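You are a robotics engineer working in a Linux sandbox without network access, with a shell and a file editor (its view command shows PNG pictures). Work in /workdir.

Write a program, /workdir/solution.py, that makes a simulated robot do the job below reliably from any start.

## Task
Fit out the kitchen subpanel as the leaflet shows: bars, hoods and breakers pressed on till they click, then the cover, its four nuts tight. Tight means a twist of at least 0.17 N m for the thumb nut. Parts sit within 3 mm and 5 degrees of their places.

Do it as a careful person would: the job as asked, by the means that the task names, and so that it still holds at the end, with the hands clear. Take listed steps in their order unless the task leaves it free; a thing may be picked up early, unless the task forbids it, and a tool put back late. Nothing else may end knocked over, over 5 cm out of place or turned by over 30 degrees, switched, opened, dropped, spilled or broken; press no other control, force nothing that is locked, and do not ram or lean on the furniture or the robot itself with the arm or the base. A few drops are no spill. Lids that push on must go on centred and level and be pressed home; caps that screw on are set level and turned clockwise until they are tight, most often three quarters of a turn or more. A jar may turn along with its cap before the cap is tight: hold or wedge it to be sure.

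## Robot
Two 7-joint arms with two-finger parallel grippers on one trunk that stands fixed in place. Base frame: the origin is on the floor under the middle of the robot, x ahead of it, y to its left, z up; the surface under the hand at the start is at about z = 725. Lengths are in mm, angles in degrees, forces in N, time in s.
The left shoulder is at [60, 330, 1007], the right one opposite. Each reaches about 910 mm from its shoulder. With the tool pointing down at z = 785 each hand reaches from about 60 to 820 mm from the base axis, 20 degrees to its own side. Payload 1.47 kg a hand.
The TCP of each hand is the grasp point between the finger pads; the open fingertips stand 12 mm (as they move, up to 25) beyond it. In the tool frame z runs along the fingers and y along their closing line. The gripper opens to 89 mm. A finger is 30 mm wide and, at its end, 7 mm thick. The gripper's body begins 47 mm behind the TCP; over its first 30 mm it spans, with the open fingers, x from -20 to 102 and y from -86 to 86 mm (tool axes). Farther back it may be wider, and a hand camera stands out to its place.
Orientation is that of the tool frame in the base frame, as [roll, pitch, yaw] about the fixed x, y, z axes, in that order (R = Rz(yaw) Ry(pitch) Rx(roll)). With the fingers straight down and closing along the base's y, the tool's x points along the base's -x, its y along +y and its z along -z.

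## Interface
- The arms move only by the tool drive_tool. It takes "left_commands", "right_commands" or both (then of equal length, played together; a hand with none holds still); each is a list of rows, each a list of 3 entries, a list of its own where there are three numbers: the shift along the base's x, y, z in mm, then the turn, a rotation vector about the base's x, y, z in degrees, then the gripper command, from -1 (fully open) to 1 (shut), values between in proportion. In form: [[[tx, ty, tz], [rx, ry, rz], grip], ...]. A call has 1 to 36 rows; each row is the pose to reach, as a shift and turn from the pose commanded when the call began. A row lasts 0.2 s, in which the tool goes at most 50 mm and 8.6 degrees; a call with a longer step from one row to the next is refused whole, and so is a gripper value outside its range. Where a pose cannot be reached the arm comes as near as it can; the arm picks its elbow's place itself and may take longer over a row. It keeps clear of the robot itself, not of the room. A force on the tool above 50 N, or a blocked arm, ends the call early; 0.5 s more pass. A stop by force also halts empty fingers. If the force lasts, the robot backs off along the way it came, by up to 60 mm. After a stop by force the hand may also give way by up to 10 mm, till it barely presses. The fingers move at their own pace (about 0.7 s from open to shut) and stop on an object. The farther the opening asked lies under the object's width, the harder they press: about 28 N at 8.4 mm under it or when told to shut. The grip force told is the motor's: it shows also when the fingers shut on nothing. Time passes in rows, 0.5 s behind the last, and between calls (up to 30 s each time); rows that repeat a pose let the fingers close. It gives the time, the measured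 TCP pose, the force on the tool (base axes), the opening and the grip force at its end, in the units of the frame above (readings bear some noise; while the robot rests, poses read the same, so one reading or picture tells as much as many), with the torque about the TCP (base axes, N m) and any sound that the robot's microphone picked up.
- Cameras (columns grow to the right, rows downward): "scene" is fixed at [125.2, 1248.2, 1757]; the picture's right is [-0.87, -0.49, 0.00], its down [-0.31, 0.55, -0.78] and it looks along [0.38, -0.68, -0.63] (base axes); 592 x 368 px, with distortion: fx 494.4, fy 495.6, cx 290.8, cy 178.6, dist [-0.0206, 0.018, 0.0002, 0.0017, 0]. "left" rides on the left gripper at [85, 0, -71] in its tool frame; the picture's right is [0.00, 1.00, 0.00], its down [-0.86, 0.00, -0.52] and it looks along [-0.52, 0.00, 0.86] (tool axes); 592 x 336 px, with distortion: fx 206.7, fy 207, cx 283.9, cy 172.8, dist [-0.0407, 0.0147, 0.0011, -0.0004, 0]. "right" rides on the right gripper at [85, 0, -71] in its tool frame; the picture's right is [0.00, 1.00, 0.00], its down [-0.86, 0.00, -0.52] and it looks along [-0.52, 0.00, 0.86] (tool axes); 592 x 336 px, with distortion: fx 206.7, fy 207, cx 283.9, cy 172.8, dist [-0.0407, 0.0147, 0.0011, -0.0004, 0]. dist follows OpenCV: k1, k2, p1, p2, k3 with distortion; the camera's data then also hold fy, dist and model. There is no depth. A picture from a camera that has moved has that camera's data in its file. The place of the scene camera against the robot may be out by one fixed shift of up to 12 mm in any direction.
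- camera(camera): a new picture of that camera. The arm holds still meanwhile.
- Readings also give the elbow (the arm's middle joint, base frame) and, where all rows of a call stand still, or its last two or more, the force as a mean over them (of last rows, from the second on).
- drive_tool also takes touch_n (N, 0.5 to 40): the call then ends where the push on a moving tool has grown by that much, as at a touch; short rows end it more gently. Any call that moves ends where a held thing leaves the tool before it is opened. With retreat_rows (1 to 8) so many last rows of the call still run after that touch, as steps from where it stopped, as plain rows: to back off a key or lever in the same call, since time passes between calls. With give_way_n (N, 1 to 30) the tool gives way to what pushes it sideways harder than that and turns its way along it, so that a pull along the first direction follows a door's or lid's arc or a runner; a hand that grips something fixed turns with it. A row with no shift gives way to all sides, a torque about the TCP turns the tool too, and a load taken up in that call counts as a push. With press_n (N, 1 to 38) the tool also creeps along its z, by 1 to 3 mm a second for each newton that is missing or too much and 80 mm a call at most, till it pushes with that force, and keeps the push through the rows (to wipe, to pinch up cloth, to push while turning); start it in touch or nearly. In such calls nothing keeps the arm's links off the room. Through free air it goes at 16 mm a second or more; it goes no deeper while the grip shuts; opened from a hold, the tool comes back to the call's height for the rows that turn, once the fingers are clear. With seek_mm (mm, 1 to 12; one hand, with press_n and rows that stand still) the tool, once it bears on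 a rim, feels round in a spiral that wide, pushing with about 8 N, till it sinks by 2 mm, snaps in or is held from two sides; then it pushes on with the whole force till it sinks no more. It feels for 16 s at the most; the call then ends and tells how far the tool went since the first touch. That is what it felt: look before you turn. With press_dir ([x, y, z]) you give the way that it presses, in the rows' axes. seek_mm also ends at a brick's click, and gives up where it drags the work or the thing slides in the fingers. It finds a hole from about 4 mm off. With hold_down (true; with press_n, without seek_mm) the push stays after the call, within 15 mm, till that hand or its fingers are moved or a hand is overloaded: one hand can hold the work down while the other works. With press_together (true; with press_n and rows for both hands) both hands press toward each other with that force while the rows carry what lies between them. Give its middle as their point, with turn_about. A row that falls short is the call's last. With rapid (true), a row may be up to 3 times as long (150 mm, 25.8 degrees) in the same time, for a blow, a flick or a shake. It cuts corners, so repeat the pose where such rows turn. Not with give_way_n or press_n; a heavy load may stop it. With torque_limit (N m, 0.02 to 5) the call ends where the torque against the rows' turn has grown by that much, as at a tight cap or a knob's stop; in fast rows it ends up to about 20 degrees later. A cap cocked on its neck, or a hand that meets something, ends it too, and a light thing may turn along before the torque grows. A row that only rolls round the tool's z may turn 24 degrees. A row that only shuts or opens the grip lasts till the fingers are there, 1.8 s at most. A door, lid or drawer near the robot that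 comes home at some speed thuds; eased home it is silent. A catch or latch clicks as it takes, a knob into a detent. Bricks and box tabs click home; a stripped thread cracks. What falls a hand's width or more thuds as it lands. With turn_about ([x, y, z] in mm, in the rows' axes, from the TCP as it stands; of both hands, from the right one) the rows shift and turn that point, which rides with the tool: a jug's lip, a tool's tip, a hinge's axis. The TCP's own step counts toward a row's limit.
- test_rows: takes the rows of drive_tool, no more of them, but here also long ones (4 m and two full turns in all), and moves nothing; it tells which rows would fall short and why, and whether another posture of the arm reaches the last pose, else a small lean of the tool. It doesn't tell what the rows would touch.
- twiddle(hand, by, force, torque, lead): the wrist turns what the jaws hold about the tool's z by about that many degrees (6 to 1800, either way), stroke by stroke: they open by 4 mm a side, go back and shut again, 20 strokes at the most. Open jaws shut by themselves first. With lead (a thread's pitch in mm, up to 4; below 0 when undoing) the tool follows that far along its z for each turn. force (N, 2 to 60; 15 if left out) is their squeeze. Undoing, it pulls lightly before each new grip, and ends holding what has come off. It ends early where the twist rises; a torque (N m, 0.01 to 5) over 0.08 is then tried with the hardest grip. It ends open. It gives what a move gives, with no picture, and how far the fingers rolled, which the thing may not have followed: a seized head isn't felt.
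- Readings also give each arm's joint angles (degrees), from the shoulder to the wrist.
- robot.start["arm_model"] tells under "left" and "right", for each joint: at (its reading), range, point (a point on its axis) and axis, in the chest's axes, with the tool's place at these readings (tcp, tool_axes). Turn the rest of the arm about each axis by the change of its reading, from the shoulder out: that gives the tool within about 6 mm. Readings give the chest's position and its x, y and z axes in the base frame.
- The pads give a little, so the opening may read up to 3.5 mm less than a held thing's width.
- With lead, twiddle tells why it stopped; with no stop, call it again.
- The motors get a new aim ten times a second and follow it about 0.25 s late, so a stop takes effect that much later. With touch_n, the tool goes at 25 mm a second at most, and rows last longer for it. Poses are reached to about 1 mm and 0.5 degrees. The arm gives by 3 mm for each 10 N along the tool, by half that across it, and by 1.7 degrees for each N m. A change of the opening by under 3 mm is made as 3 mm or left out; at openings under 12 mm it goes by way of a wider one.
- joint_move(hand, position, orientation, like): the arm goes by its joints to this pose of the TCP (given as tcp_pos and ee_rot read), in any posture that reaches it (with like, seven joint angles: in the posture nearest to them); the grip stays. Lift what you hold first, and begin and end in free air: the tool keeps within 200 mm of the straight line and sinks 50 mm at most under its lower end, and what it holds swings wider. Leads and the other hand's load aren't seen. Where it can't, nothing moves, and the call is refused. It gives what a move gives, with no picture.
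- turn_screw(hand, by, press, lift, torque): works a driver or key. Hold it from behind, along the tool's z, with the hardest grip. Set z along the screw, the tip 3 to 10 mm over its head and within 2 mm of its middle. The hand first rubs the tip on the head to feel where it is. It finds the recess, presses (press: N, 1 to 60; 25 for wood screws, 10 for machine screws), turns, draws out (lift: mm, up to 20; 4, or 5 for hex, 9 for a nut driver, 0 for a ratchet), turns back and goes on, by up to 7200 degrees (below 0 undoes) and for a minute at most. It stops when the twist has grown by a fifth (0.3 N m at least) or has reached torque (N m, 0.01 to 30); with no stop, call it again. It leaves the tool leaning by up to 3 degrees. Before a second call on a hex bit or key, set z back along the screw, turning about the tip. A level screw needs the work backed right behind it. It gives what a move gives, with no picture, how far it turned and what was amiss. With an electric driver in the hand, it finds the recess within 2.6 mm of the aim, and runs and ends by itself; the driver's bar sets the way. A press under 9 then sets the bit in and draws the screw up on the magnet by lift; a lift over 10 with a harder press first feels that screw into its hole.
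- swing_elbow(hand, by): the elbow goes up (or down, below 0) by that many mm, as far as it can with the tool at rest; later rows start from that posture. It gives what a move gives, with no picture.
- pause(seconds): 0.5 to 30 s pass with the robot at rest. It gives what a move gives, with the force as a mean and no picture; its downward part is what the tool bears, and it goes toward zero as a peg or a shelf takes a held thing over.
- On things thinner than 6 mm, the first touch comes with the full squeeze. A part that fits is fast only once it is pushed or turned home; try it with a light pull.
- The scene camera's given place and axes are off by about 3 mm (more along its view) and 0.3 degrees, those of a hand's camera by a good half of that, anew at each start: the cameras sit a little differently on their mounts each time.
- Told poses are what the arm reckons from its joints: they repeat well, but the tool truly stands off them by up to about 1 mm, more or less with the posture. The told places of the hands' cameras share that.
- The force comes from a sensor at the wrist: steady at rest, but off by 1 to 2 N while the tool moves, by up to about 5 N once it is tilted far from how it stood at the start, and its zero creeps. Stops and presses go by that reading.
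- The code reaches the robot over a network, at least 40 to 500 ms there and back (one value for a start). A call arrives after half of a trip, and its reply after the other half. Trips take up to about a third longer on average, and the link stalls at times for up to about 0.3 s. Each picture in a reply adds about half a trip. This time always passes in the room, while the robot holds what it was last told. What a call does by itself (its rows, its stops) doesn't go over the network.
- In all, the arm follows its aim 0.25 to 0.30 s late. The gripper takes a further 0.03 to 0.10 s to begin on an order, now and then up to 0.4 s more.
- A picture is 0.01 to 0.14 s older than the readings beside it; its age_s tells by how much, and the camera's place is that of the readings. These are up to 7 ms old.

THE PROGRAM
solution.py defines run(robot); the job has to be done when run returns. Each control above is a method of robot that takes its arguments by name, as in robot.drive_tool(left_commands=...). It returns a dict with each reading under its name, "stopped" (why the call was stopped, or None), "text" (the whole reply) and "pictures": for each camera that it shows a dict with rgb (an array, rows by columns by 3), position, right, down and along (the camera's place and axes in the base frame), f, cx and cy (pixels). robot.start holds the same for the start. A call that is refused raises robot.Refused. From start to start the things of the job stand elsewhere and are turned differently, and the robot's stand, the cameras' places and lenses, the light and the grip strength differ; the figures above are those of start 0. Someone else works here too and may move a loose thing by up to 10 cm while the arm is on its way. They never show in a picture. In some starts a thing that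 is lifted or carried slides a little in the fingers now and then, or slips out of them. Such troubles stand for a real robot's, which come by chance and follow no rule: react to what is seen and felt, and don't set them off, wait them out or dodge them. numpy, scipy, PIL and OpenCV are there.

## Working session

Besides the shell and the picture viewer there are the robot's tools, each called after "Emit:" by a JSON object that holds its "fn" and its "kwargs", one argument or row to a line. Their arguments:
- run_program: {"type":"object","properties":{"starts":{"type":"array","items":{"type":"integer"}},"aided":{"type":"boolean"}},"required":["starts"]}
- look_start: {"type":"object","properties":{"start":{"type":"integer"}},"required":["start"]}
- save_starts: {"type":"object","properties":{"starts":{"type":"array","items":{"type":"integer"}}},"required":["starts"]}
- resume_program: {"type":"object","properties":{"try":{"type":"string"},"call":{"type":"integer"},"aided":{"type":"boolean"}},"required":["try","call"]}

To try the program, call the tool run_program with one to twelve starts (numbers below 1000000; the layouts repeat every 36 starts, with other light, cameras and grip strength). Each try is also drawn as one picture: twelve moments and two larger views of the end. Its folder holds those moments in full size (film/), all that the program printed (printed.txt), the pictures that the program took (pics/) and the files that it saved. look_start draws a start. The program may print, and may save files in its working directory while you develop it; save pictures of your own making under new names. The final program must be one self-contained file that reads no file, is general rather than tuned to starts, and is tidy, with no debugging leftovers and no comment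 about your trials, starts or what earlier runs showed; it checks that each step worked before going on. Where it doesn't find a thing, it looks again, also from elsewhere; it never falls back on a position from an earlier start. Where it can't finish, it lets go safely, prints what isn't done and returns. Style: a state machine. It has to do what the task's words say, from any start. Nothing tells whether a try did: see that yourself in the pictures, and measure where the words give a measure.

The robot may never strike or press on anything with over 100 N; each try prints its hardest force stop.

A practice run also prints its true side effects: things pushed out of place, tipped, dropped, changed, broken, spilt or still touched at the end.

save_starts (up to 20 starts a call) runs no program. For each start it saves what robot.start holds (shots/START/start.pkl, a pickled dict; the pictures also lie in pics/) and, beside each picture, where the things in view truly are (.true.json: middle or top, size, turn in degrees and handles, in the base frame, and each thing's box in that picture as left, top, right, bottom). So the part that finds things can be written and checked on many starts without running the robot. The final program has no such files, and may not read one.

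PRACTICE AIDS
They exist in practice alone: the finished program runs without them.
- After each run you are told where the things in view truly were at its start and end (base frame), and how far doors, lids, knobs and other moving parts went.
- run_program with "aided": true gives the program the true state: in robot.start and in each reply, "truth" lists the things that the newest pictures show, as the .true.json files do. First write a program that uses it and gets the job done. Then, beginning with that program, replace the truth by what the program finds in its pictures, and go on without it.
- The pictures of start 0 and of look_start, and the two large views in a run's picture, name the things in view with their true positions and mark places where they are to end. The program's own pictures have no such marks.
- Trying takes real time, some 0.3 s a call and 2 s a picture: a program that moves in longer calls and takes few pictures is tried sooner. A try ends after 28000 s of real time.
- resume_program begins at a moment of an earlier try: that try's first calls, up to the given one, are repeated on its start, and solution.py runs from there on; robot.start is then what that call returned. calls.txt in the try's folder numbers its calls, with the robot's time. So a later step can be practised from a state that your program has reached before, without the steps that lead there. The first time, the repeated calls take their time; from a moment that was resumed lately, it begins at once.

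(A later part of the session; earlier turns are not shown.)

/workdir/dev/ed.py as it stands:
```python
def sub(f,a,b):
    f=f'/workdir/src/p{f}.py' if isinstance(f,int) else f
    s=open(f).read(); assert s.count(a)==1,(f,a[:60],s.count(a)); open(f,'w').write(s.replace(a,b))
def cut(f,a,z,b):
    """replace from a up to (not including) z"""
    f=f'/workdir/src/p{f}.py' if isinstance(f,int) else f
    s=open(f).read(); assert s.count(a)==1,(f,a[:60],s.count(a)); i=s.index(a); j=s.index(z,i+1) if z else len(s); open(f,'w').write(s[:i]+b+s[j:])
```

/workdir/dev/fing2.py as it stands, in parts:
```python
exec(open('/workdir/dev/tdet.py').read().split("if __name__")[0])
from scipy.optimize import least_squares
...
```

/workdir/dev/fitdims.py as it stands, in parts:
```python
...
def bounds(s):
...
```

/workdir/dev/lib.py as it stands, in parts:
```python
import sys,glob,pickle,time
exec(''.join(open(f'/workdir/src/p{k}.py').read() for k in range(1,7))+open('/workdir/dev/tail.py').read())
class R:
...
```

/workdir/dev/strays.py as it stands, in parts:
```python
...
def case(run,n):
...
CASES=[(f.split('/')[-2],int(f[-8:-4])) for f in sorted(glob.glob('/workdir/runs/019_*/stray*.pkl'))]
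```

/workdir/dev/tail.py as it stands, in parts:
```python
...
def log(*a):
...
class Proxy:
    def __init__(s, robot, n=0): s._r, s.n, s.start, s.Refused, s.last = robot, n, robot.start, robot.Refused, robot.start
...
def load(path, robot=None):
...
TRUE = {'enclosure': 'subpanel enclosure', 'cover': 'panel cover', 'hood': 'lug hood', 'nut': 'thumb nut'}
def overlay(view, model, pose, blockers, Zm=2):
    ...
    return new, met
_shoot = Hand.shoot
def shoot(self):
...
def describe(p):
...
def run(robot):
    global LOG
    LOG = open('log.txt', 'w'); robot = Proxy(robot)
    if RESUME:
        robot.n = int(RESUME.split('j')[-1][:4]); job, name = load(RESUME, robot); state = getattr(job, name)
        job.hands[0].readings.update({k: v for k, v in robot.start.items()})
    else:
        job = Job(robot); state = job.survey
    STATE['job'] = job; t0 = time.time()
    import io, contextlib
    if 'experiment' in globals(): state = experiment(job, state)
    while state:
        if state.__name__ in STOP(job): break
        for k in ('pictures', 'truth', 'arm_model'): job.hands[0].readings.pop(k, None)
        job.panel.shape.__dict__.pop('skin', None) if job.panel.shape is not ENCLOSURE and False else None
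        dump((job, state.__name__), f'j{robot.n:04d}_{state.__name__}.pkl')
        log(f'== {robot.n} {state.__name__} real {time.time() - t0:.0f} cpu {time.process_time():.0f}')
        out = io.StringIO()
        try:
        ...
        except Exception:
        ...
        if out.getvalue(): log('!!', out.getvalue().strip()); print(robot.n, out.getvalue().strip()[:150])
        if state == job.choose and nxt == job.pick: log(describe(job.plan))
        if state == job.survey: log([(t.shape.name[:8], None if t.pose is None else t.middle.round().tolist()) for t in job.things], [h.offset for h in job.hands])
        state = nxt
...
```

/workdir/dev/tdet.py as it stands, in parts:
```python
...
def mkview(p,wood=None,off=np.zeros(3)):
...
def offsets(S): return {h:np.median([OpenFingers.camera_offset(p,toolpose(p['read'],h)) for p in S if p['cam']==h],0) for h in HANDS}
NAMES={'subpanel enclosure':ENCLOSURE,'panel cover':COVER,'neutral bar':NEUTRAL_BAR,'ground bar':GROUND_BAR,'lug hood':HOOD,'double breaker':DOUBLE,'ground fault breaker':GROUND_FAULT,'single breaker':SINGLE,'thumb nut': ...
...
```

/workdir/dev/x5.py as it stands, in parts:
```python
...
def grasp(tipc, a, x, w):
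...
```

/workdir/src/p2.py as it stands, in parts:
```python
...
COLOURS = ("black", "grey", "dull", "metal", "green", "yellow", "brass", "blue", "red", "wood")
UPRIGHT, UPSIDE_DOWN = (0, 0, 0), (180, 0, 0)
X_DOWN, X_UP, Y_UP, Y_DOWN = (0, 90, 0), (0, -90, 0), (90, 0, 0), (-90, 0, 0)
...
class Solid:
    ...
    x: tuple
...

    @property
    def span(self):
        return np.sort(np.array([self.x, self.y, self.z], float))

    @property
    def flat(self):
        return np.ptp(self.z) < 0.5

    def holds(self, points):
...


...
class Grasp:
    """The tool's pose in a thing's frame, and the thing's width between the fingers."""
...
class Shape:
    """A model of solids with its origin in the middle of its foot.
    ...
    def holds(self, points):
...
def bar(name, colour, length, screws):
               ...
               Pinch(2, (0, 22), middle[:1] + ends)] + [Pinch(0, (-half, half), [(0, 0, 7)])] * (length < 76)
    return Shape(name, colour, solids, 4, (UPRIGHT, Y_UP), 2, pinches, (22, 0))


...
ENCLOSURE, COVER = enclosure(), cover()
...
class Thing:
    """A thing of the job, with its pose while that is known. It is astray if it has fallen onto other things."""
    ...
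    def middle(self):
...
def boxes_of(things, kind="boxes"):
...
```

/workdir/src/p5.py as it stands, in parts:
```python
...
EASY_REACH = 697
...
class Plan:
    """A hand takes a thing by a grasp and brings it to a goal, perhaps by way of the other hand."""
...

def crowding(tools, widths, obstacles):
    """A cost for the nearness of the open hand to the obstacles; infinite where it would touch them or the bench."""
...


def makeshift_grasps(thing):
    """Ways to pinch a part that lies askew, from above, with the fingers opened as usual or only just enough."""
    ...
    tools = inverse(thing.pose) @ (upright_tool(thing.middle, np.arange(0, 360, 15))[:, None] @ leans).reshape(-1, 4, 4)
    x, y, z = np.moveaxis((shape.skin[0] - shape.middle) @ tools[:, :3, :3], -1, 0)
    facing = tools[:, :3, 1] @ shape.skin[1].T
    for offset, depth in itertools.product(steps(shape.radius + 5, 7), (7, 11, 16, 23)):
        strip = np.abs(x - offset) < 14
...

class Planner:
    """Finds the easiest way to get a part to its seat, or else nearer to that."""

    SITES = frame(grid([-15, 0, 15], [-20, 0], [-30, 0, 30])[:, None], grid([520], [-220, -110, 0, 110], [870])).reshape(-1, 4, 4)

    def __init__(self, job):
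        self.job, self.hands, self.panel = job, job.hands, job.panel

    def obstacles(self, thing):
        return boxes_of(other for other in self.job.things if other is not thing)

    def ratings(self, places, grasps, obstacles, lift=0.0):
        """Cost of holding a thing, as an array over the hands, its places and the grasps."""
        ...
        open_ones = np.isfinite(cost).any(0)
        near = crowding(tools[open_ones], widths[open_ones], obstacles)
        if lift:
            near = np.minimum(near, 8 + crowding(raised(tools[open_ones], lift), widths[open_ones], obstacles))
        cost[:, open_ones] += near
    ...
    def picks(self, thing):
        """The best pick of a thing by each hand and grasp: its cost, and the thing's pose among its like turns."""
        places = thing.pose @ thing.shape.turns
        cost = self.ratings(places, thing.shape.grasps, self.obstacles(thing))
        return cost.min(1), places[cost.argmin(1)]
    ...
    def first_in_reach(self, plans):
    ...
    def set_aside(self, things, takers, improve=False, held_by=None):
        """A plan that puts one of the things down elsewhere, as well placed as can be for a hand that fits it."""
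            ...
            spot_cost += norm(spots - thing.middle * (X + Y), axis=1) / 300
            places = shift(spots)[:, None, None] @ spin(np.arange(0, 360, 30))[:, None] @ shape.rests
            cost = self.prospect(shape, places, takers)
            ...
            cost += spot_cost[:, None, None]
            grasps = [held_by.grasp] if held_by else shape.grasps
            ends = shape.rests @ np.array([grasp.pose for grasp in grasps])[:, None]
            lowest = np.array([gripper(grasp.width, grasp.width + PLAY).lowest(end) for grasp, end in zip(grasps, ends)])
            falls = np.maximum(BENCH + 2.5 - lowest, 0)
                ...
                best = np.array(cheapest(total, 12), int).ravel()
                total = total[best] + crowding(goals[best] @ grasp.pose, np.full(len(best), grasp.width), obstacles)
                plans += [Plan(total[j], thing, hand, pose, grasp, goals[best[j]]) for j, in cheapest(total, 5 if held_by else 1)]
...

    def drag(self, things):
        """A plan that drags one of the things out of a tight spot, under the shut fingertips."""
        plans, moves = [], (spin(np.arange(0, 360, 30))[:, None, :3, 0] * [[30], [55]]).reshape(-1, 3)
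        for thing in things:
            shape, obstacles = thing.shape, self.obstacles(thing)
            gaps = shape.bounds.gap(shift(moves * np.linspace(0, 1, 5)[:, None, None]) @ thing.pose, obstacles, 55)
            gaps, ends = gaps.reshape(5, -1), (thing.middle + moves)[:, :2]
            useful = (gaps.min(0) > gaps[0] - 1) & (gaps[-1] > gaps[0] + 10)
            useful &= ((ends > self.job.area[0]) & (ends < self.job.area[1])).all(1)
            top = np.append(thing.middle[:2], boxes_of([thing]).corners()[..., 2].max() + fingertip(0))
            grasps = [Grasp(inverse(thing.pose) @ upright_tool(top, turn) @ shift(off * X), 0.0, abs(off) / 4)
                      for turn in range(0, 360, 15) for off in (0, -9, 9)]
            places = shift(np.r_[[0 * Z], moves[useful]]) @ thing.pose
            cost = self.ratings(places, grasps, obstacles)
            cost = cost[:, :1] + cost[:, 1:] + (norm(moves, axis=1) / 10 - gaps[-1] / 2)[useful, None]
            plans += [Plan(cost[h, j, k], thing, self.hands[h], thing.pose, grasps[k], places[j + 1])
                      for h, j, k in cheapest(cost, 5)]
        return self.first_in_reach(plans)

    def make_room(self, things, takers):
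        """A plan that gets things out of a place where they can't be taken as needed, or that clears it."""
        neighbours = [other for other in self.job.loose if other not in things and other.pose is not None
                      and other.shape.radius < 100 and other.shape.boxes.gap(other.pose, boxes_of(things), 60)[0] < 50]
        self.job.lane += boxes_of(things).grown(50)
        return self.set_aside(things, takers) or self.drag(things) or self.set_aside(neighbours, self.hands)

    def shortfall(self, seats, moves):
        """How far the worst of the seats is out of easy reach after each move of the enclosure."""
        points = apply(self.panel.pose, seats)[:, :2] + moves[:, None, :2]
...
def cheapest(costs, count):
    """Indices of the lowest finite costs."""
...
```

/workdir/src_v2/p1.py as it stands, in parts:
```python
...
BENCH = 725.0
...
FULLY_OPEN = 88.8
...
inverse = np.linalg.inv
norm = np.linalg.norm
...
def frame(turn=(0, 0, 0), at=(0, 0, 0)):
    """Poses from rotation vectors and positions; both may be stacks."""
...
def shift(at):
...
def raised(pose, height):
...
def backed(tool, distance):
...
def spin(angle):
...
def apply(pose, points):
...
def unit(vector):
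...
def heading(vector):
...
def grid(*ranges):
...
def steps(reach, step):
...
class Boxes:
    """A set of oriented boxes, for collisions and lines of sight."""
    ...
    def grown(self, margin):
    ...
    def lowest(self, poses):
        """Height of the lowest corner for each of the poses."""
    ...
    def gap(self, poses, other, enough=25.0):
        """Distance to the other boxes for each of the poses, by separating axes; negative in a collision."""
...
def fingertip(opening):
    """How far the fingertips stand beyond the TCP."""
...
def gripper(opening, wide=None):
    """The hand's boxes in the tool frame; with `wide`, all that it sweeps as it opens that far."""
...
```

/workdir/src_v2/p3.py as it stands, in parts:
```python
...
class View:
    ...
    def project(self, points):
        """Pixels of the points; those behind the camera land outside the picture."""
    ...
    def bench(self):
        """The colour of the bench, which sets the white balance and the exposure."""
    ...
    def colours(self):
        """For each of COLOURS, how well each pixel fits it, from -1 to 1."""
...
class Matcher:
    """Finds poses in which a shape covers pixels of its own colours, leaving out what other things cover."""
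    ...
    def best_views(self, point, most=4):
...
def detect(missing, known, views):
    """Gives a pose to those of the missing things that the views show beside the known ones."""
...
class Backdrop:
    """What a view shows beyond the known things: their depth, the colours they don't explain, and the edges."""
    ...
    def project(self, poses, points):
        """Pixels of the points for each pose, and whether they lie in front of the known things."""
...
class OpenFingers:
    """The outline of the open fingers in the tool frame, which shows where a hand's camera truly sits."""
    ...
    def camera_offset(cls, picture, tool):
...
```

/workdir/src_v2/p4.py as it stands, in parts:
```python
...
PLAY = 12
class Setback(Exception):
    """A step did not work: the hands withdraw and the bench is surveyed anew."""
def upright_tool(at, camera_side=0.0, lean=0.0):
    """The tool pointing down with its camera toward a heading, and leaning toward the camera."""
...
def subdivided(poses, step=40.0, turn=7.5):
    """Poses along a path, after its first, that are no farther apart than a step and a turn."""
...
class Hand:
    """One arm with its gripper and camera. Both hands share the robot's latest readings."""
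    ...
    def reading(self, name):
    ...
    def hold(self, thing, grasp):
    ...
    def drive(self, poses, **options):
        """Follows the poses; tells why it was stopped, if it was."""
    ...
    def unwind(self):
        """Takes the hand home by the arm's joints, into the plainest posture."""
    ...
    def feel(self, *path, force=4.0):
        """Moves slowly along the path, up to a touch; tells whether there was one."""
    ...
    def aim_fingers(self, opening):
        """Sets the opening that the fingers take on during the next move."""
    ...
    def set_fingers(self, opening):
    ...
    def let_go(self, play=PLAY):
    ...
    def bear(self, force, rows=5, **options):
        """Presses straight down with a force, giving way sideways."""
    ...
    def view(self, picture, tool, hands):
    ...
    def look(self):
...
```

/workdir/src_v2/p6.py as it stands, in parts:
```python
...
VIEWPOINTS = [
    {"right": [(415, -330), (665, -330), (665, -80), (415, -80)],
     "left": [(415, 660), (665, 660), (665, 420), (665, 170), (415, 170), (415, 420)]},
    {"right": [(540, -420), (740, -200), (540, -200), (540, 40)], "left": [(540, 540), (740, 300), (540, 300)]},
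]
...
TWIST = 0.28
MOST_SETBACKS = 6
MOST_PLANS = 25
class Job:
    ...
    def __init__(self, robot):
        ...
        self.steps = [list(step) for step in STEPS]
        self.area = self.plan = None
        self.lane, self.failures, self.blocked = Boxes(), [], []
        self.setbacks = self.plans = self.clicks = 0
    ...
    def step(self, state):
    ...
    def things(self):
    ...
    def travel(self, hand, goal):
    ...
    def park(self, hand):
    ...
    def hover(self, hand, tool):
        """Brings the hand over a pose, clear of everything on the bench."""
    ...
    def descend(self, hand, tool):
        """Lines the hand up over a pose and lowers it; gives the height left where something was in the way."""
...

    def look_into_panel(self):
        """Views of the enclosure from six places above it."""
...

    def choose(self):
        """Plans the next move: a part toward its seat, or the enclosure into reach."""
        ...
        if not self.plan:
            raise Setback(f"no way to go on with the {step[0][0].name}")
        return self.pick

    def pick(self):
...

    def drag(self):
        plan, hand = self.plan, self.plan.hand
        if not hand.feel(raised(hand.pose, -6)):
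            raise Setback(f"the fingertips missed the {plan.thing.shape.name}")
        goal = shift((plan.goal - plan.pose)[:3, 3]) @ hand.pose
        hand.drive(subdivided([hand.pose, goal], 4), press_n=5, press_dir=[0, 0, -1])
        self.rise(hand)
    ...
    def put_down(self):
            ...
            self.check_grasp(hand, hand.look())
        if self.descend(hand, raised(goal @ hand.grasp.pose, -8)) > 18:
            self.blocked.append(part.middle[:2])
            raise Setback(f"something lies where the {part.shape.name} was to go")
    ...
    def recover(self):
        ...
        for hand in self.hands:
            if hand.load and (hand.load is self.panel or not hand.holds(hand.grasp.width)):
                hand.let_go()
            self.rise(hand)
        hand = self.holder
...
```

View /workdir/v/a.png

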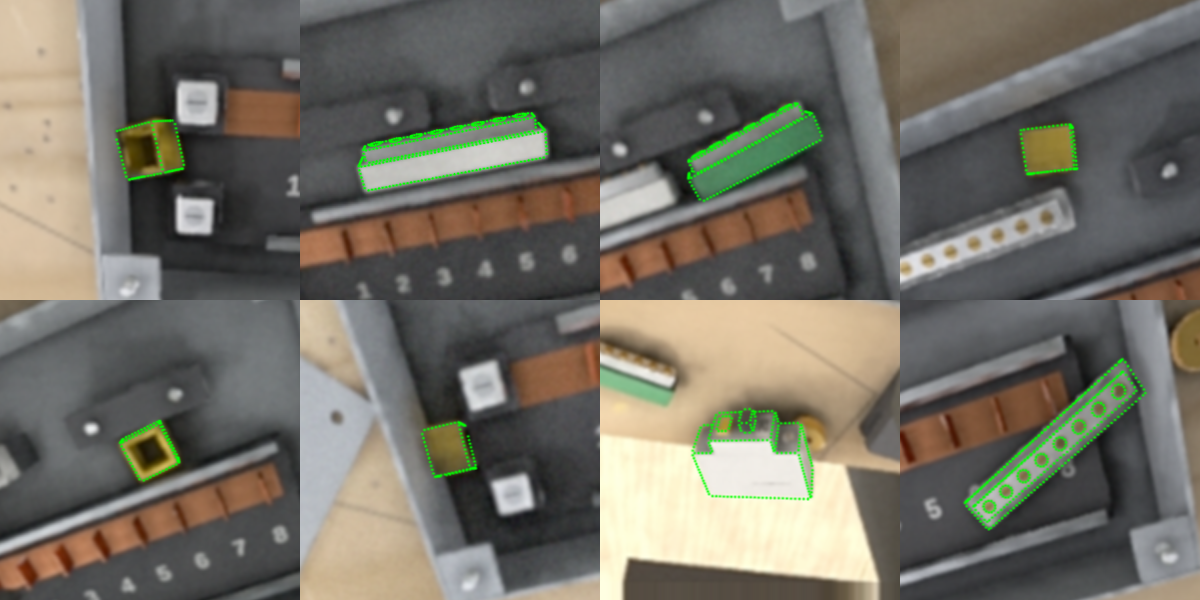

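```bash
cd /workdir && cat > /tmp/e.py <<'EOF'
from ed import *
cut(5,'def makeshift_grasps(thing):','    x, y, z = np.moveaxis','''def grasps_of(thing):
    """The ways to hold a thing. A stray part is pinched from above as it lies, if need be with less play."""
    shape, grasps = thing.shape, []
    if not thing.astray or shape is COVER:
        return shape.grasps
    leans = frame(grid(steps(30, 15), steps(45, 15), [0]))
    tools = inverse(thing.pose) @ (upright_tool(thing.middle, np.arange(0, 360, 15))[:, None] @ leans).reshape(-1, 4, 4)
''')
sub(5,'(7, 11, 16, 23)','(6, 10, 15, 22)')
sub(5,'''    def __init__(self, job):
        self.job, self.hands, self.panel = job, job.hands, job.panel

    def obstacles(self, thing):
        return boxes_of(other for other in self.job.things if other is not thing)
''','''    def __init__(self, job, graze=0.0):
        self.job, self.hands, self.panel, self.graze = job, job.hands, job.panel, graze

    def obstacles(self, thing):
        return boxes_of(other for other in self.job.things if other is not thing).grown(-self.graze)
''')
sub(5,'''        places = thing.pose @ thing.shape.turns
        cost = self.ratings(places, thing.shape.grasps, self.obstacles(thing))''','''        places = thing.pose @ thing.shape.turns[:1 if thing.astray else None]
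        cost = self.ratings(places, grasps_of(thing), self.obstacles(thing))''')
sub(5,'grasps = [held_by.grasp] if held_by else shape.grasps','grasps = [held_by.grasp] if held_by else grasps_of(thing)')
sub(5,'''            ends = shape.rests @ np.array([grasp.pose for grasp in grasps])[:, None]
''','''            if not grasps:
                continue
            ends = shape.rests @ np.array([grasp.pose for grasp in grasps])[:, None]
''')
cut(5,'    def drag(self, things):','    def make_room','''    def drag(self, things):
        """A plan that drags one of the things under the shut fingertips, to where it is easier to take."""
        ways = (self.panel.pose @ spin(np.arange(0, 360, 15)))[:, None, :3, 0]
        plans, moves = [], (ways * [[9], [30], [55], [90]]).reshape(-1, 3)
        leans = frame(grid(steps(15, 15), steps(15, 15), [0]))
        for thing in things:
            shape, obstacles, ends = thing.shape, self.obstacles(thing), (thing.middle + moves)[:, :2]
            paths = shift(moves * np.linspace(0, 1, 7)[:, None, None] + 3 * Z) @ thing.pose
            gaps = shape.boxes.gap(paths, obstacles, 1).reshape(7, -1)
            free = (gaps.min(0) > gaps[0] - 1.5) & ((ends > self.job.area[0]) & (ends < self.job.area[1])).all(1)
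            places = shift(moves[free]) @ thing.pose
            takings = sorted(grasps_of(thing), key=lambda grasp: grasp.cost)[:2000]
            outlook = np.array([self.ratings(place[None], takings, obstacles).min() for place in places])
            outlook += norm(moves[free], axis=1) / 30
            places, outlook = places[np.argsort(outlook)[:12]], np.sort(outlook)[:12]
            top = np.append(thing.middle[:2], boxes_of([thing]).corners()[..., 2].max())
            grasps = [Grasp(inverse(thing.pose) @ backed(tool @ shift(off * X), fingertip(0)), 0.0, abs(off) / 4)
                      for turn in range(0, 360, 15) for tool in upright_tool(top, turn) @ leans for off in (0, -9, 9)]
            cost = self.ratings(np.concatenate([[thing.pose], (thing.pose + places) / 2, places]), grasps, obstacles)
            cost = cost[:, :1] + np.maximum(*np.split(cost[:, 1:], 2, 1)) + outlook[:, None]
            plans += [Plan(cost[h, j, k], thing, self.hands[h], thing.pose, grasps[k], places[j]) for h, j, k in cheapest(cost, 5)]
        return self.first_in_reach(plans)

    def rescue(self, strays):
        """A plan that gets one of the stray parts back onto the bench, or nearer to that."""
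        return self.set_aside(strays, self.hands) or self.drag(strays)

''')
cut(6,'    def look_into_panel(self):','    def choose(self):','''    def look_over_bench(self, viewpoints):
        views = []
        for hand in self.hands[::-1]:
            self.park(hand.other)
            hand.aim_fingers(FULLY_OPEN)
            shots = []
            for x, y in viewpoints[hand.name]:
                self.travel(hand, upright_tool((x, y, 945), 0, 31))
                shots.append(hand.shoot())
            if hand.wood is None:
                hand.offset = np.median([OpenFingers.camera_offset(picture, tool) for picture, tool, _ in shots], 0)
                hand.wood = np.median([np.log(rgb[0] / rgb[2]) for rgb in (hand.view(*shot).bench + 5 for shot in shots)])
            views += [hand.view(*shot) for shot in shots]
        return views

    def look_closely(self, place):
        """Views from six points over a place."""
        views = []
        eyes = apply(place, [(-100, -45, 0), (0, -45, 0), (100, -45, 0), (100, 45, 0), (0, 45, 0), (-100, 45, 0)])
        hand = min(self.hands, key=lambda hand: norm(eyes - hand.shoulder, axis=1).max())
        self.park(hand.other)
        hand.aim_fingers(FULLY_OPEN)
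        for eye in eyes:
            outward = (eye - hand.shoulder) * (X + Y)
            at = hand.shoulder * (X + Y) + unit(outward) * np.clip(norm(outward) - 50, 340, EASY_REACH - 15) + 885 * Z
            self.travel(hand, upright_tool(at, heading(outward), 8))
            views.append(hand.look())
        return views

    # ---- states

    def survey(self):
        """Looks over the bench with both hands, and again from elsewhere while anything is missing."""
        views, last_pose = [], self.panel.pose
        for hand in self.hands:
            hand.unwind()
        for viewpoints in VIEWPOINTS:
            views += self.look_over_bench(viewpoints)
            for thing in self.things:
                thing.pose, thing.astray = None, False
            detect([self.panel], [], views)
            if self.panel.pose is None:
                self.panel.pose = last_pose
            detect(self.things[1:], [self.panel], views)
            if not self.missing:
                break
        if self.panel.pose is None or self.leaflet.pose is None:
            raise Setback("not found: " + ", ".join(thing.shape.name for thing in self.missing))
        if self.area is None:
            corners = boxes_of([self.panel, *self.loose]).corners().reshape(-1, 3)[:, :2]
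            self.area = np.array([corners.min(0), corners.max(0)])
        self.blocked, self.outdated = [], False
        return self.search if self.missing else self.choose

    def search(self):
        """Looks for parts that have fallen into the enclosure, or onto other things near where they were lost."""
        merits = dict.fromkeys(self.missing, 0.6)
        for place in [self.panel.pose] + [shift(self.lost_at)] * (self.lost_at is not None):
            views = self.look_closely(place)
            for thing in merits:
                known = [other for other in self.things if other.pose is not None and other is not thing]
                merit, pose = find_stray(thing.shape, [Backdrop(view, known) for view in views], boxes_of(known))
                if merit > merits[thing]:
                    merits[thing], thing.pose, thing.astray = merit, pose, True
            if min(merits.values()) > 1:
                break
        return self.choose

''')
sub(6,'''    @property
    def holder(self):''','''    @property
    def missing(self):
        return [thing for thing in self.things if thing.pose is None]

    @property
    def holder(self):''')
sub(6,'self.area = self.plan = None','self.area = self.plan = self.lost_at = None')
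sub(6,'''        self.plan = None
        if planner.shortfall(seats, stay)[0] > 8:''','''        strays = [thing for thing in self.loose if thing.astray]
        self.plan = planner.rescue(strays) or Planner(self, 2.5).rescue(strays)
        if strays and not self.plan:
            raise Setback(f"no way to get at the fallen {strays[0].shape.name}")
        if not strays and planner.shortfall(seats, stay)[0] > 8:''')
sub(6,'''            raise Setback(f"no way to go on with the {step[0][0].name}")
        return self.pick
''','''            raise Setback(f"no way to go on with the {step[0][0].name}")
        return self.fish if strays else self.pick
''')
sub(6,'''    def drag(self):
''','''    def fish(self):
        """Takes a stray part as it comes between the fingers, and lifts it gently in case it is caught."""
        plan = self.plan
        hand, thing, width = plan.hand, plan.thing, plan.grasp.width
        tool, self.outdated = thing.pose @ plan.grasp.pose, True
        self.failures.append((hand, tool))
        hand.aim_fingers(width + PLAY if width else 0)
        self.hover(hand, tool)
        touched = self.descend(hand, tool)
        if not width:
            return self.drag
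        if touched > 2:
            hand.bear(4, 3)
        hand.set_fingers(0)
        tool, opening = hand.pose, hand.reading("opening")
        hand.hold(thing, Grasp(inverse(thing.pose) @ tool, opening + 1))
        if opening < 6 or hand.feel(raised(tool, 70), force=9):
            hand.feel(tool)
            hand.let_go(6)
            raise Setback(f"the fallen {thing.shape.name} doesn't come out")
        return self.put_down

    def drag(self):
''')
sub(6,'''        if not hand.feel(raised(hand.pose, -6)):
            raise Setback(f"the fingertips missed the {plan.thing.shape.name}")
        goal = shift((plan.goal - plan.pose)[:3, 3]) @ hand.pose
        hand.drive(subdivided([hand.pose, goal], 4), press_n=5, press_dir=[0, 0, -1])''','''        if hand.reading("contact_force")[2] < 3 and not hand.feel(raised(hand.pose, -10)):
            raise Setback(f"the fingertips missed the {plan.thing.shape.name}")
        goal = shift((plan.goal - plan.pose)[:3, 3]) @ hand.pose
        hand.drive(subdivided([hand.pose, goal], 4), press_n=5, press_dir=[0, 0, -1])''')
sub(6,'''        if self.descend(hand, raised(goal @ hand.grasp.pose, -8)) > 18:
''','''        if part.astray:
            self.descend(hand, raised(goal @ hand.grasp.pose, -25))
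        elif self.descend(hand, raised(goal @ hand.grasp.pose, -8)) > 18:
''')
sub(6,'''            if hand.load and (hand.load is self.panel or not hand.holds(hand.grasp.width)):
''','''            if hand.load and (hand.load is self.panel or not hand.holds(hand.grasp.width)):
                self.lost_at = hand.load.middle
''')
sub(6,'MOST_SETBACKS = 6','MOST_SETBACKS = 9')
sub('dev/tail.py',"if state == job.choose and nxt == job.pick: log(describe(job.plan))","if state == job.choose and nxt in (job.pick, job.fish): log(describe(job.plan))\n        if state == job.search: log('strays', [(t.shape.name, (inverse(job.panel.pose) @ t.pose @ shift(t.shape.middle))[:3, 3], t.middle, t.pose[2, :3]) for t in job.loose if t.astray], 'missing', len(job.missing))")
sub('dev/tail.py',"_shoot = Hand.shoot","""_find_stray = find_stray
def find_stray(shape, backdrops, obstacles):
    merit, pose = _find_stray(shape, backdrops, obstacles); job = STATE['job']
    if job and pose is not None:
        c = apply(pose, shape.middle); robot = job.hands[0].robot
        th = [t for t in robot.last.get('truth') or [] if t['name'] == TRUE.get(shape.name, shape.name)]
        log('   stray', shape.name, f'merit {merit:.2f}', c, 'err', min([c - t['centre'] for t in th], key=norm) if th else '')
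        v = min((b.view for b in backdrops), key=lambda v: norm(v.project(c) - (296, 130)))
        cv2.imwrite(f'f{robot.n:04d}_{shape.name.split()[0]}.jpg', overlay(v, shape, pose, Boxes()))
    return merit, pose
_shoot = Hand.shoot""")
EOF
PYTHONPATH=dev python3 /tmp/e.py
cat > dev/tf.py <<'EOF'
exec(open('/workdir/dev/strays.py').read())
for i in (map(int,sys.argv[1:]) if sys.argv[1:] else range(len(CASES))):
    run,n=CASES[i]; job,S,V,T=case(run,n); shape=S[-1]
    pose=pickle.load(open(f'/tmp/stray_{run}_{n}.pkl','rb'))
    t=Thing(shape,pose,True); job.loose.append(t); t0=time.time(); job.hands[0].readings.update(R.start)
    for graze in (0,2.5):
        p=Planner(job,graze).rescue([t])
        if p: break
    print(i,graze,f'{time.time()-t0:.0f}s',p and describe(p)[5:], p and (inverse(job.panel.pose)[:3,:3]@(p.goal-p.pose)[:3,3]) ,flush=True)
EOF
export OMP_NUM_THREADS=1 OPENBLAS_NUM_THREADS=1; (python3 dev/tf.py 4 8 9 0 1 2 3 5 > /tmp/a & python3 dev/tf.py 14 17 20 6 7 10 11 12 > /tmp/b; wait); cat /tmp/a /tmp/b
```

```text
4 2.5 6s hood left cost 12.0 w28 at [622.6 402.  777.3] tilt 0 up [-0.4  0.1  0.9] -> None [429.1 493.7 759.6] tilt 27 up [0. 0. 1.] [ -91.7 -205.   -15.7]
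8 2.5 14s None None
9 2.5 9s ground bar left cost 13.3 w0 at [714.  169.6 775.1] tilt 15 up [-0.1 -1.   0. ] -> None [710.5 199.4 775.1] tilt 15 up [-0.1 -1.   0. ] [-30.  -0.   0.]
0 0 3s single breaker left cost 12.4 w46 at [725.  425.6 795.2] tilt 15 up [-0.7 -0.   0.7] -> None [602.4 -91.2 796. ] tilt 30 up [0. 0. 1.] [569.2 -83.7 -10.4]
1 0 2s ground fault breaker left cost 11.1 w80 at [414.9 382.5 762. ] tilt 21 up [-1.  -0.2  0. ] -> None [596.9 -73.8 753.6] tilt 18 up [-1.  0.  0.] [461.3 217.7  -8.1]
2 0 5s neutral bar left cost 11.6 w22 at [611.9 176.3 775.5] tilt 15 up [-0.  0.  1.] -> None [441.2 -56.  757.5] tilt 15 up [0. 0. 1.] [ 230.4 -168.7  -18. ]
3 0 4s ground bar left cost 8.1 w74 at [600.5 250.8 766.4] tilt 0 up [-0.  0.  1.] -> None [438.5 -69.6 748.5] tilt 2 up [0. 0. 1.] [ 320.3 -162.4  -17.9]
5 0 4s double breaker left cost 6.8 w52 at [652.4 267.4 834.2] tilt 30 up [ 0.5 -0.   0.9] -> None [470.2 101.9 792.6] tilt 2 up [0. 0. 1.] [ 142.9 -171.6  -50.8]
14 2.5 12s hood left cost 14.5 w0 at [759.2 179.5 777.2] tilt 15 up [0. 1. 0.] -> None [762.3 171.1 777.2] tilt 15 up [0. 1. 0.] [8.7 2.3 0. ]
17 2.5 7s hood left cost 9.1 w28 at [710.1 133.  762.2] tilt 0 up [0.1 0.  1. ] -> None [502.9  95.  756.2] tilt 8 up [0. 0. 1.] [  36.4 -208.3   -5.9]
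20 2.5 15s None None
6 0 19s hood left cost 10.0 w0 at [597.5  84.7 799.6] tilt 0 up [-1.   0.2  0.1] -> None [627.5  82.8 799.6] tilt 0 up [-1.   0.2  0.1] [ 0. 30.  0.]
7 0 4s single breaker right cost 9.1 w28 at [676.4 -42.9 821.5] tilt 15 up [-0.3 -0.   1. ] -> None [ 591.3 -137.1  801.9] tilt 3 up [0. 0. 1.] [123.2 -78.5 -23. ]
10 0 13s neutral bar left cost 8.7 w0 at [650.1 193.3 785.4] tilt 15 up [ 0.  -0.1 -1. ] -> None [650.4 184.3 785.4] tilt 15 up [ 0.  -0.1 -1. ] [ 9. -0.  0.]
11 0 3s ground bar left cost 11.0 w74 at [737.2 134.4 754.7] tilt 0 up [0. 0. 1.] -> None [472.9  21.  748.7] tilt 1 up [0. 0. 1.] [ 113.  -264.3   -6. ]
12 0 2s hood right cost 29.4 w20 at [644.5  34.3 782.9] tilt 30 up [ 0.7  0.7 -0. ] -> None [458.5  71.5 757.3] tilt 16 up [1. 0. 0.] [ -15.1 -194.   -22.4]
```

```bash
cd /workdir && cat > /tmp/e.py <<'EOF'
from ed import *
cut(5,'        ways = (self.panel.pose @ spin','            top = np.append','''        ways = (self.panel.pose @ spin(np.arange(0, 360, 15)))[:, :3, 0]
        plans, moves = [], np.multiply.outer((0, 5, 10, 20, 35, 55, 80, 105), ways)
        leans = frame(grid(steps(15, 15), steps(15, 15), [0]))
        for thing in things:
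            obstacles, ends = self.obstacles(thing), (thing.middle + moves)[..., :2]
            gaps = thing.shape.boxes.gap(shift(moves + 3 * Z) @ thing.pose, obstacles, 1).reshape(moves.shape[:2])
            free = (gaps > gaps[0] - 1.5) & ((ends > self.job.area[0]) & (ends < self.job.area[1])).all(-1)
            shifts = moves[1:][np.logical_and.accumulate(free[1:])]
            places, takings = shift(shifts) @ thing.pose, sorted(grasps_of(thing), key=lambda grasp: grasp.cost)[:2000]
            outlook = [self.ratings(place[None], takings, obstacles.grown(-self.graze)).min() for place in places]
            outlook += norm(shifts, axis=1) / 30
            places, outlook = places[np.argsort(outlook)[:12]], np.sort(outlook)[:12]
''')
sub(2,'''    @property
    def middle(self):
        return apply(self.pose, self.shape.middle)
''','''    @property
    def middle(self):
        return apply(self.pose, self.shape.middle)

    @property
    def rests(self):
        """The poses in which to put it down: a stray part goes as it lies."""
        if not self.astray or self.shape is COVER:
            return self.shape.rests
        return shift([(*-self.middle[:2], BENCH - self.shape.bounds.lowest(self.pose))]) @ self.pose
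''')
sub(5,'spin(np.arange(0, 360, 30))[:, None] @ shape.rests','spin(np.arange(0, 360, 30))[:, None] @ thing.rests')
sub(5,'ends = shape.rests @ np.array','ends = thing.rests @ np.array')
sub(6,'''        self.plan = planner.rescue(strays) or Planner(self, 2.5).rescue(strays)
''','''        self.plan = next(filter(None, (Planner(self, graze).rescue(strays) for graze in (0, 2, 4))), None)
''')
sub(2,'return Shape(name, colour, solids, 4, (UPRIGHT, Y_UP), 2, pinches, (22, 0))','return Shape(name, colour, solids, 4, (UPRIGHT, Y_UP, UPSIDE_DOWN), 2, pinches, (22, 0))')
sub('dev/tf.py','(0,2.5)','(0,2,4)')
EOF
PYTHONPATH=dev python3 /tmp/e.py
export OMP_NUM_THREADS=1 OPENBLAS_NUM_THREADS=1; (python3 dev/tf.py 4 8 9 0 1 2 3 5 > /tmp/a & python3 dev/tf.py 14 17 20 6 7 10 11 12 > /tmp/b; wait); cat /tmp/a /tmp/b; cat dev/alldet.sh dev/tdet.py; ls shots | wc -l
```

```text
4 2 9s hood left cost 14.4 w28 at [622.6 402.  777.3] tilt 0 up [-0.4  0.1  0.9] -> None [457.7 488.5 767.4] tilt 0 up [-0.4  0.1  0.9] [ -89.  -168.3   -9.9]
8 4 33s neutral bar left cost 20.8 w0 at [708.8 273.3 770.8] tilt 15 up [-0.   1.   0.1] -> None [720.9 169.  770.8] tilt 15 up [-0.   1.   0.1] [105.  -0.   0.]
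9 2 13s ground bar left cost 11.9 w0 at [714.  169.6 775.1] tilt 15 up [-0.1 -1.   0. ] -> None [710.  204.4 775.1] tilt 15 up [-0.1 -1.   0. ] [-35.   0.   0.]
0 0 3s single breaker left cost 12.3 w46 at [724.9 421.5 793.9] tilt 0 up [-0.7 -0.   0.7] -> None [596.1 -87.1 792.6] tilt 0 up [-0.7 -0.   0.7] [580.9 -63.2  -1.3]
1 0 3s ground fault breaker left cost 11.3 w80 at [414.9 382.5 762. ] tilt 21 up [-1.  -0.2  0. ] -> None [614.3 -92.2 761.8] tilt 21 up [-1.  -0.2  0. ] [478.7 235.7  -0.2]
2 0 5s neutral bar left cost 11.6 w22 at [611.9 176.3 775.5] tilt 15 up [-0.  0.  1.] -> None [443.8 -54.7 757.6] tilt 15 up [-0.  0.  1.] [ 230.5 -168.9  -17.9]
3 0 4s ground bar left cost 8.2 w74 at [600.5 250.8 766.4] tilt 0 up [-0.  0.  1.] -> None [438.8 -70.1 749. ] tilt 0 up [-0.  0.  1.] [ 319.9 -162.6  -17.4]
5 0 3s double breaker left cost 8.4 w56 at [666.4 260.2 832.3] tilt 15 up [ 0.5 -0.   0.9] -> None [488.3 103.  794.1] tilt 15 up [ 0.5 -0.   0.9] [ 157.4 -180.1  -38.1]
14 2 10s hood left cost 34.6 w26 at [757.5 181.9 772.8] tilt 15 up [0. 1. 0.] -> None [508.2  44.1 767.8] tilt 15 up [0. 1. 0.] [ 121.  -266.3   -5. ]
17 0 8s hood left cost 14.1 w0 at [710.1 133.2 777. ] tilt 0 up [0.1 0.  1. ] -> None [711.2 138.1 777. ] tilt 0 up [0.1 0.  1. ] [-4.8  1.3  0. ]
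20 4 32s None None
6 0 3s hood left cost 26.0 w22 at [601.8  89.2 784.7] tilt 0 up [-1.   0.2  0.1] -> None [510.6 124.4 763.9] tilt 0 up [-1.   0.2  0.1] [-37.5 -89.3 -20.8]
7 0 4s single breaker right cost 9.3 w64 at [664.8 -27.5 809.1] tilt 15 up [-0.3 -0.   1. ] -> None [ 582.8 -130.1  790. ] tilt 15 up [-0.3 -0.   1. ] [114.2 -73.3 -19.2]
10 0 5s neutral bar left cost 15.7 w30 at [645.2 190.4 769.7] tilt 0 up [ 0.  -0.1 -1. ] -> None [489.9   8.2 759.2] tilt 0 up [ 0.  -0.1 -1. ] [ 177.  -165.   -10.5]
11 0 3s ground bar left cost 11.1 w74 at [737.2 134.4 754.7] tilt 0 up [0. 0. 1.] -> None [453.   21.2 749.2] tilt 0 up [0. 0. 1.] [ 113.1 -284.3   -5.5]
12 0 2s hood left cost 27.7 w20 at [644.5  40.1 783.8] tilt 0 up [ 0.7  0.7 -0. ] -> None [471.7  59.9 766.3] tilt 0 up [ 0.7  0.7 -0. ] [ -28.1 -177.6  -17.5]
rm -f /tmp/errs.txt; export OMP_NUM_THREADS=1 OPENBLAS_NUM_THREADS=1; (python3 dev/tdet.py 0 1 2 3 4 5 > /tmp/a.txt 2>&1 &  python3 dev/tdet.py 6 7 8 9 10 11 > /tmp/b.txt 2>&1; wait); cat /tmp/a.txt /tmp/b.txt | sed -E 's/\| (sin|hoo|nut|dou) [0-9.]+\/[0-9]+\/[0-9]+ ?//g'
import sys,pickle,time,json
exec(open('/workdir/src/p1.py').read()+open('/workdir/src/p2.py').read()+open('/workdir/src/p3.py').read())
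np.set_printoptions(precision=1,suppress=True,linewidth=170)
def toolpose(r,h):
    T=shift(r[h+'_tcp_pos']); T[:3,:3]=Rotation.from_euler('xyz',r[h+'_ee_rot'],degrees=True).as_matrix(); return T
def mkview(p,wood=None,off=np.zeros(3)):
    r=p['read']; H=sum((gripper(r[h+'_opening']).at(toolpose(r,h)) for h in HANDS),Boxes())
    own=toolpose(r,p['cam']); eye=np.array(p['position'])
    keep=(np.abs((inverse(H.poses)@np.append(eye,1))[:,:3])-H.halves).max(1)>12
    return View(p,own[:3,:3]@off,Boxes(H.poses[keep],H.halves[keep]),wood)
def draw(view,things,Zm=2):
    im=cv2.resize((255*(np.clip(view.rgb,0,255)[...,::-1]/255)**.7).astype(np.uint8),None,fx=Zm,fy=Zm,interpolation=cv2.INTER_CUBIC)
    B=boxes_of(things,'cores')+view.hands
    for t in things:
        if t.pose is None: continue
        P=apply(t.pose,t.shape.edges[0]); P=P[view.shows(P)]
        if not len(P): continue
        P=P[~B.hide(view.eye,P)]
        for q in view.project(P): cv2.circle(im,tuple(np.round((q*Zm+(Zm-1)/2)*16).astype(int)),10,(0,255,0),-1,cv2.LINE_AA,4)
    return im
def offsets(S): return {h:np.median([OpenFingers.camera_offset(p,toolpose(p['read'],h)) for p in S if p['cam']==h],0) for h in HANDS}
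NAMES={'subpanel enclosure':ENCLOSURE,'panel cover':COVER,'neutral bar':NEUTRAL_BAR,'ground bar':GROUND_BAR,'lug hood':HOOD,'double breaker':DOUBLE,'ground fault breaker':GROUND_FAULT,'single breaker':SINGLE,'thumb nut':NUT}
if __name__=='__main__':
  for s in map(int,sys.argv[1:]):
    S=pickle.load(open(f'/workdir/runs/010_start{s}/shots.pkl','rb'))[:10]
    t0=time.time(); off=offsets(S); V=[mkview(p,None,off[p['cam']]) for p in S]
    things=[Thing(ENCLOSURE),Thing(LEAFLET)]+[Thing(sh) for st in STEPS for sh,_ in st]
    detect(things,[],V); t1=time.time()
    th=list({(t['name'],tuple(t['centre'])):t for p in S for t in p['truth']}.values()); out=[]
    for t in things:
        if t.pose is None: out.append('MISSING '+t.shape.name); continue
        m=Matcher(V,boxes_of([o for o in things if o is not t])); vs=m.best_views(t.middle*[1,1,0]+[0,0,740])
        g,seen,whole=m.score(t.shape,t.pose[None],vs)[:,0]
        t.pose,sh=align(t.shape,t.pose,vs,boxes_of([o for o in things if o is not t],'cores'),[5,5,1,.5,.5,5])
        c=[x for x in th if NAMES.get(x['name']) is t.shape]
        if not c: out.append(f'{t.shape.name} {t.middle} {g/seen:.2f} {sh:.2f}'); continue
        x=min(c,key=lambda x:norm(x['centre']-t.middle)); e=(t.middle-x['centre'])*[1,1,t.shape is not ENCLOSURE]; open('/tmp/errs.txt','a').write(json.dumps([s,t.shape.name,*t.middle,*e])+'\n')
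        out.append(f"{t.shape.name[:3]} {norm(e):.1f}{'!!!' if norm(e)>4 and t.shape is not NUT else ''}/{g/seen*10:.0f}/{sh*10:.0f}")
    print(s,f'{t1-t0:.1f}s',' | '.join(out))
    pickle.dump([(t.shape.name,t.pose) for t in things],open(f'/tmp/det{s}.pkl','wb'))
    cv2.imwrite(f'/workdir/v/det{s}.png',np.vstack([np.hstack([draw(V[k],things)[:,:] for k in row]) for row in ((6,2),(8,3))]))
36
```

```bash
cd /workdir && cat > /tmp/e.py <<'EOF'
from ed import *
cut(5,'def crowding(tools, widths, obstacles):','def grasps_of','')
sub(5,'''if other is not thing).grown(-self.graze)
''','''if other is not thing)

    def crowding(self, tools, widths, obstacles):
        """A cost for the nearness of the open hand to the obstacles; infinite where it would hit them or the bench."""
        cost = np.full(len(tools), np.inf)
        for width in np.unique(widths):
            body = gripper(width, width + PLAY)
            index = np.flatnonzero((widths == width) & (body.lowest(tools) > BENCH + 2))
            gap = body.gap(tools[index], obstacles, 15) + self.graze
            cost[index] = np.where(gap > 1, 16 / (np.abs(gap) + 2) - 0.9, np.inf)
        return cost
''')
sub(5,'near = crowding(','near = self.crowding(')
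sub(5,'8 + crowding(','8 + self.crowding(')
sub(5,'total[best] + crowding(','total[best] + self.crowding(')
sub(5,'outlook = [self.ratings(place[None], takings, obstacles.grown(-self.graze)).min() for place in places]','outlook = [Planner(self.job, 2 * self.graze).ratings(place[None], takings, obstacles).min() for place in places]')
sub(5,'''    """Finds the easiest way to get a part to its seat, or else nearer to that."""''','''    """Finds the easiest way to get a part to its seat, or else nearer to that.

    graze: by how much the hand may brush other things.
    """''')
EOF
PYTHONPATH=dev python3 /tmp/e.py
export OMP_NUM_THREADS=1 OPENBLAS_NUM_THREADS=1; (python3 dev/tf.py 4 8 9  > /tmp/a & python3 dev/tf.py 14 17 20  > /tmp/b; wait); cat /tmp/a /tmp/b; bash dev/alldet.sh | cut -c1-200
```

```text
4 2 9s hood left cost 14.4 w28 at [622.6 402.  777.3] tilt 0 up [-0.4  0.1  0.9] -> None [457.7 488.5 767.4] tilt 0 up [-0.4  0.1  0.9] [ -89.  -168.3   -9.9]
8 2 20s neutral bar left cost 30.9 w0 at [708.8 267.  771.6] tilt 0 up [-0.   1.   0.1] -> None [718.  187.6 771.6] tilt 0 up [-0.   1.   0.1] [80.  0.  0.]
9 2 11s ground bar left cost 12.0 w0 at [720.2 169.6 775.9] tilt 0 up [-0.1 -1.   0. ] -> None [716.2 204.4 775.9] tilt 0 up [-0.1 -1.   0. ] [-35.   0.   0.]
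14 2 9s hood left cost 33.6 w26 at [757.5 181.9 772.8] tilt 15 up [0. 1. 0.] -> None [508.2  44.1 767.8] tilt 15 up [0. 1. 0.] [ 121.  -266.3   -5. ]
17 0 7s hood left cost 14.1 w0 at [710.1 133.2 777. ] tilt 0 up [0.1 0.  1. ] -> None [711.2 138.1 777. ] tilt 0 up [0.1 0.  1. ] [-4.8  1.3  0. ]
20 4 21s hood left cost 31.0 w24 at [651.9 265.3 764.3] tilt 15 up [-0.1  1.  -0.1] -> None [501.9  89.7 762. ] tilt 15 up [-0.1  1.  -0.1] [ 169.9 -155.    -2.2]
0 10.3s enc 1.1/8/6 | leaflet [938.  192.8 856.4] 0.91 0.92 | neu 1.5/8/7 | gro 1.3/4/6 | gro 0.6/8/8 | gro 1.6/8/7 | cov 1.9/10/9 
1 10.4s enc 0.4/8/6 | leaflet [950.8 394.7 856.4] 0.92 0.92 | neu 2.0/8/7 | gro 2.8/9/8 | gro 2.5/8/6 | gro 2.3/7/5 | cov 2.8/10/8 
2 9.9s enc 0.6/9/6 | leaflet [930.3 176.6 856.3] 0.87 0.75 | neu 2.4/9/7 | gro 1.1/8/7 | gro 1.1/9/8 | gro 1.5/8/7 | cov 1.5/10/9 
3 10.4s enc 0.9/9/7 | leaflet [934.5 167.7 858.1] 0.89 0.92 | neu 0.5/9/7 | gro 1.3/8/7 | gro 0.8/8/8 | gro 1.1/8/7 | cov 1.1/10/9 
4 10.3s enc 0.8/9/7 | leaflet [946.6 124.9 857.8] 0.90 0.82 | neu 0.6/4/7 | gro 1.0/8/7 | gro 0.8/7/8 | gro 1.6/8/7 | cov 1.4/10/9 
5 10.4s enc 0.1/8/6 | leaflet [933.5 177.  857.7] 0.91 0.75 | neu 0.8/9/7 | gro 1.3/9/7 | gro 1.7/8/7 | gro 1.8/9/6 | cov 1.0/10/9 
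6 10.8s enc 0.6/9/7 | leaflet [930.8 264.  855.7] 0.93 0.76 | neu 0.7/9/6 | gro 1.3/9/7 | gro 0.8/8/8 | gro 1.0/9/7 | cov 2.1/10/9 
7 11.8s enc 0.8/9/7 | leaflet [938.3 338.7 855.9] 0.91 0.39 | neu 2.0/9/8 | gro 1.8/9/8 | gro 2.3/9/7 | gro 2.8/7/7 | cov 0.4/10/9 
8 10.0s enc 0.4/8/7 | leaflet [938.2 204.6 857.9] 0.91 0.78 | neu 1.0/9/6 | gro 0.9/9/7 | gro 0.8/8/7 | gro 1.3/8/6 | cov 1.3/10/9 
9 9.2s enc 1.0/9/6 | leaflet [970.8  57.6 856. ] 0.90 0.78 | neu 2.0/8/5 | gro 0.3/4/5 | gro 1.3/8/7 | gro 1.6/8/7 | cov 1.5/10/9 
10 9.0s enc 0.4/8/5 | leaflet [925.6 192.  856.2] 0.93 0.68 | neu 1.6/9/8 | gro 1.0/8/8 | gro 1.7/9/6 | gro 1.2/8/7 | cov 1.4/10/9 
11 9.5s enc 1.0/8/6 | leaflet [925.3 320.7 857.8] 0.91 0.85 | neu 0.4/4/6 | gro 0.8/1/7 | gro 0.1/9/7 | gro 0.4/8/7 | cov 1.9/10/9 
```

```bash
cd /workdir && cat > /tmp/t.py <<'EOF'
import sys; sys.argv=sys.argv[:1]; __name__='x'
exec(open('/workdir/dev/tdet.py').read())
ims=[]
for s in range(12):
    D=pickle.load(open(f'/tmp/det{s}.pkl','rb')); S=pickle.load(open(f'/workdir/runs/010_start{s}/shots.pkl','rb'))[:10]
    th={t['name']:t['tilt'] for p in S for t in p['truth']}
    print(s,[(n,round(P[2,2]),th.get(n)) for n,P in D if 'bar' in n])
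    for n,P in D:
        if 'bar' in n and abs(P[2,2])>.5:
            off=offsets(S); V=[mkview(p,None,off[p['cam']]) for p in S]; sh=NAMES[n]; c=apply(P,sh.middle)
            for v in Matcher(V,Boxes()).best_views(c,2):
                q=tuple(map(float,v.project(c))); g=(255*(np.clip(v.rgb,0,255)[...,::-1]/255)**.7).astype(np.uint8)
                row=[g]+[np.repeat(((v.colours[COLOURS.index(k)]+1)*127).astype(np.uint8)[...,None],3,2) for k in (sh.colour,'metal')]
                ims.append(np.hstack([cv2.resize(cv2.getRectSubPix(x,(80,80),q),None,fx=2.5,fy=2.5,interpolation=cv2.INTER_CUBIC) for x in row]))
cv2.imwrite('/workdir/v/a.png',np.vstack([np.hstack(ims[k:k+2]) for k in range(0,len(ims),2)]))
EOF
python3 /tmp/t.py
```

```text
0 [('neutral bar', 0, 90), ('ground bar', 1, 0)]
1 [('neutral bar', 0, 90), ('ground bar', 0, 90)]
2 [('neutral bar', -1, 90), ('ground bar', 0, 90)]
3 [('neutral bar', 0, 90), ('ground bar', 0, 90)]
4 [('neutral bar', 1, 0), ('ground bar', 0, 90)]
5 [('neutral bar', 0, 90), ('ground bar', 0, 90)]
6 [('neutral bar', 0, 90), ('ground bar', 0, 90)]
7 [('neutral bar', 0, 90), ('ground bar', 0, 90)]
8 [('neutral bar', 0, 90), ('ground bar', 0, 90)]
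9 [('neutral bar', 0, 90), ('ground bar', 1, 0)]
10 [('neutral bar', 0, 90), ('ground bar', 0, 90)]
11 [('neutral bar', 1, 0), ('ground bar', 1, 0)]
```

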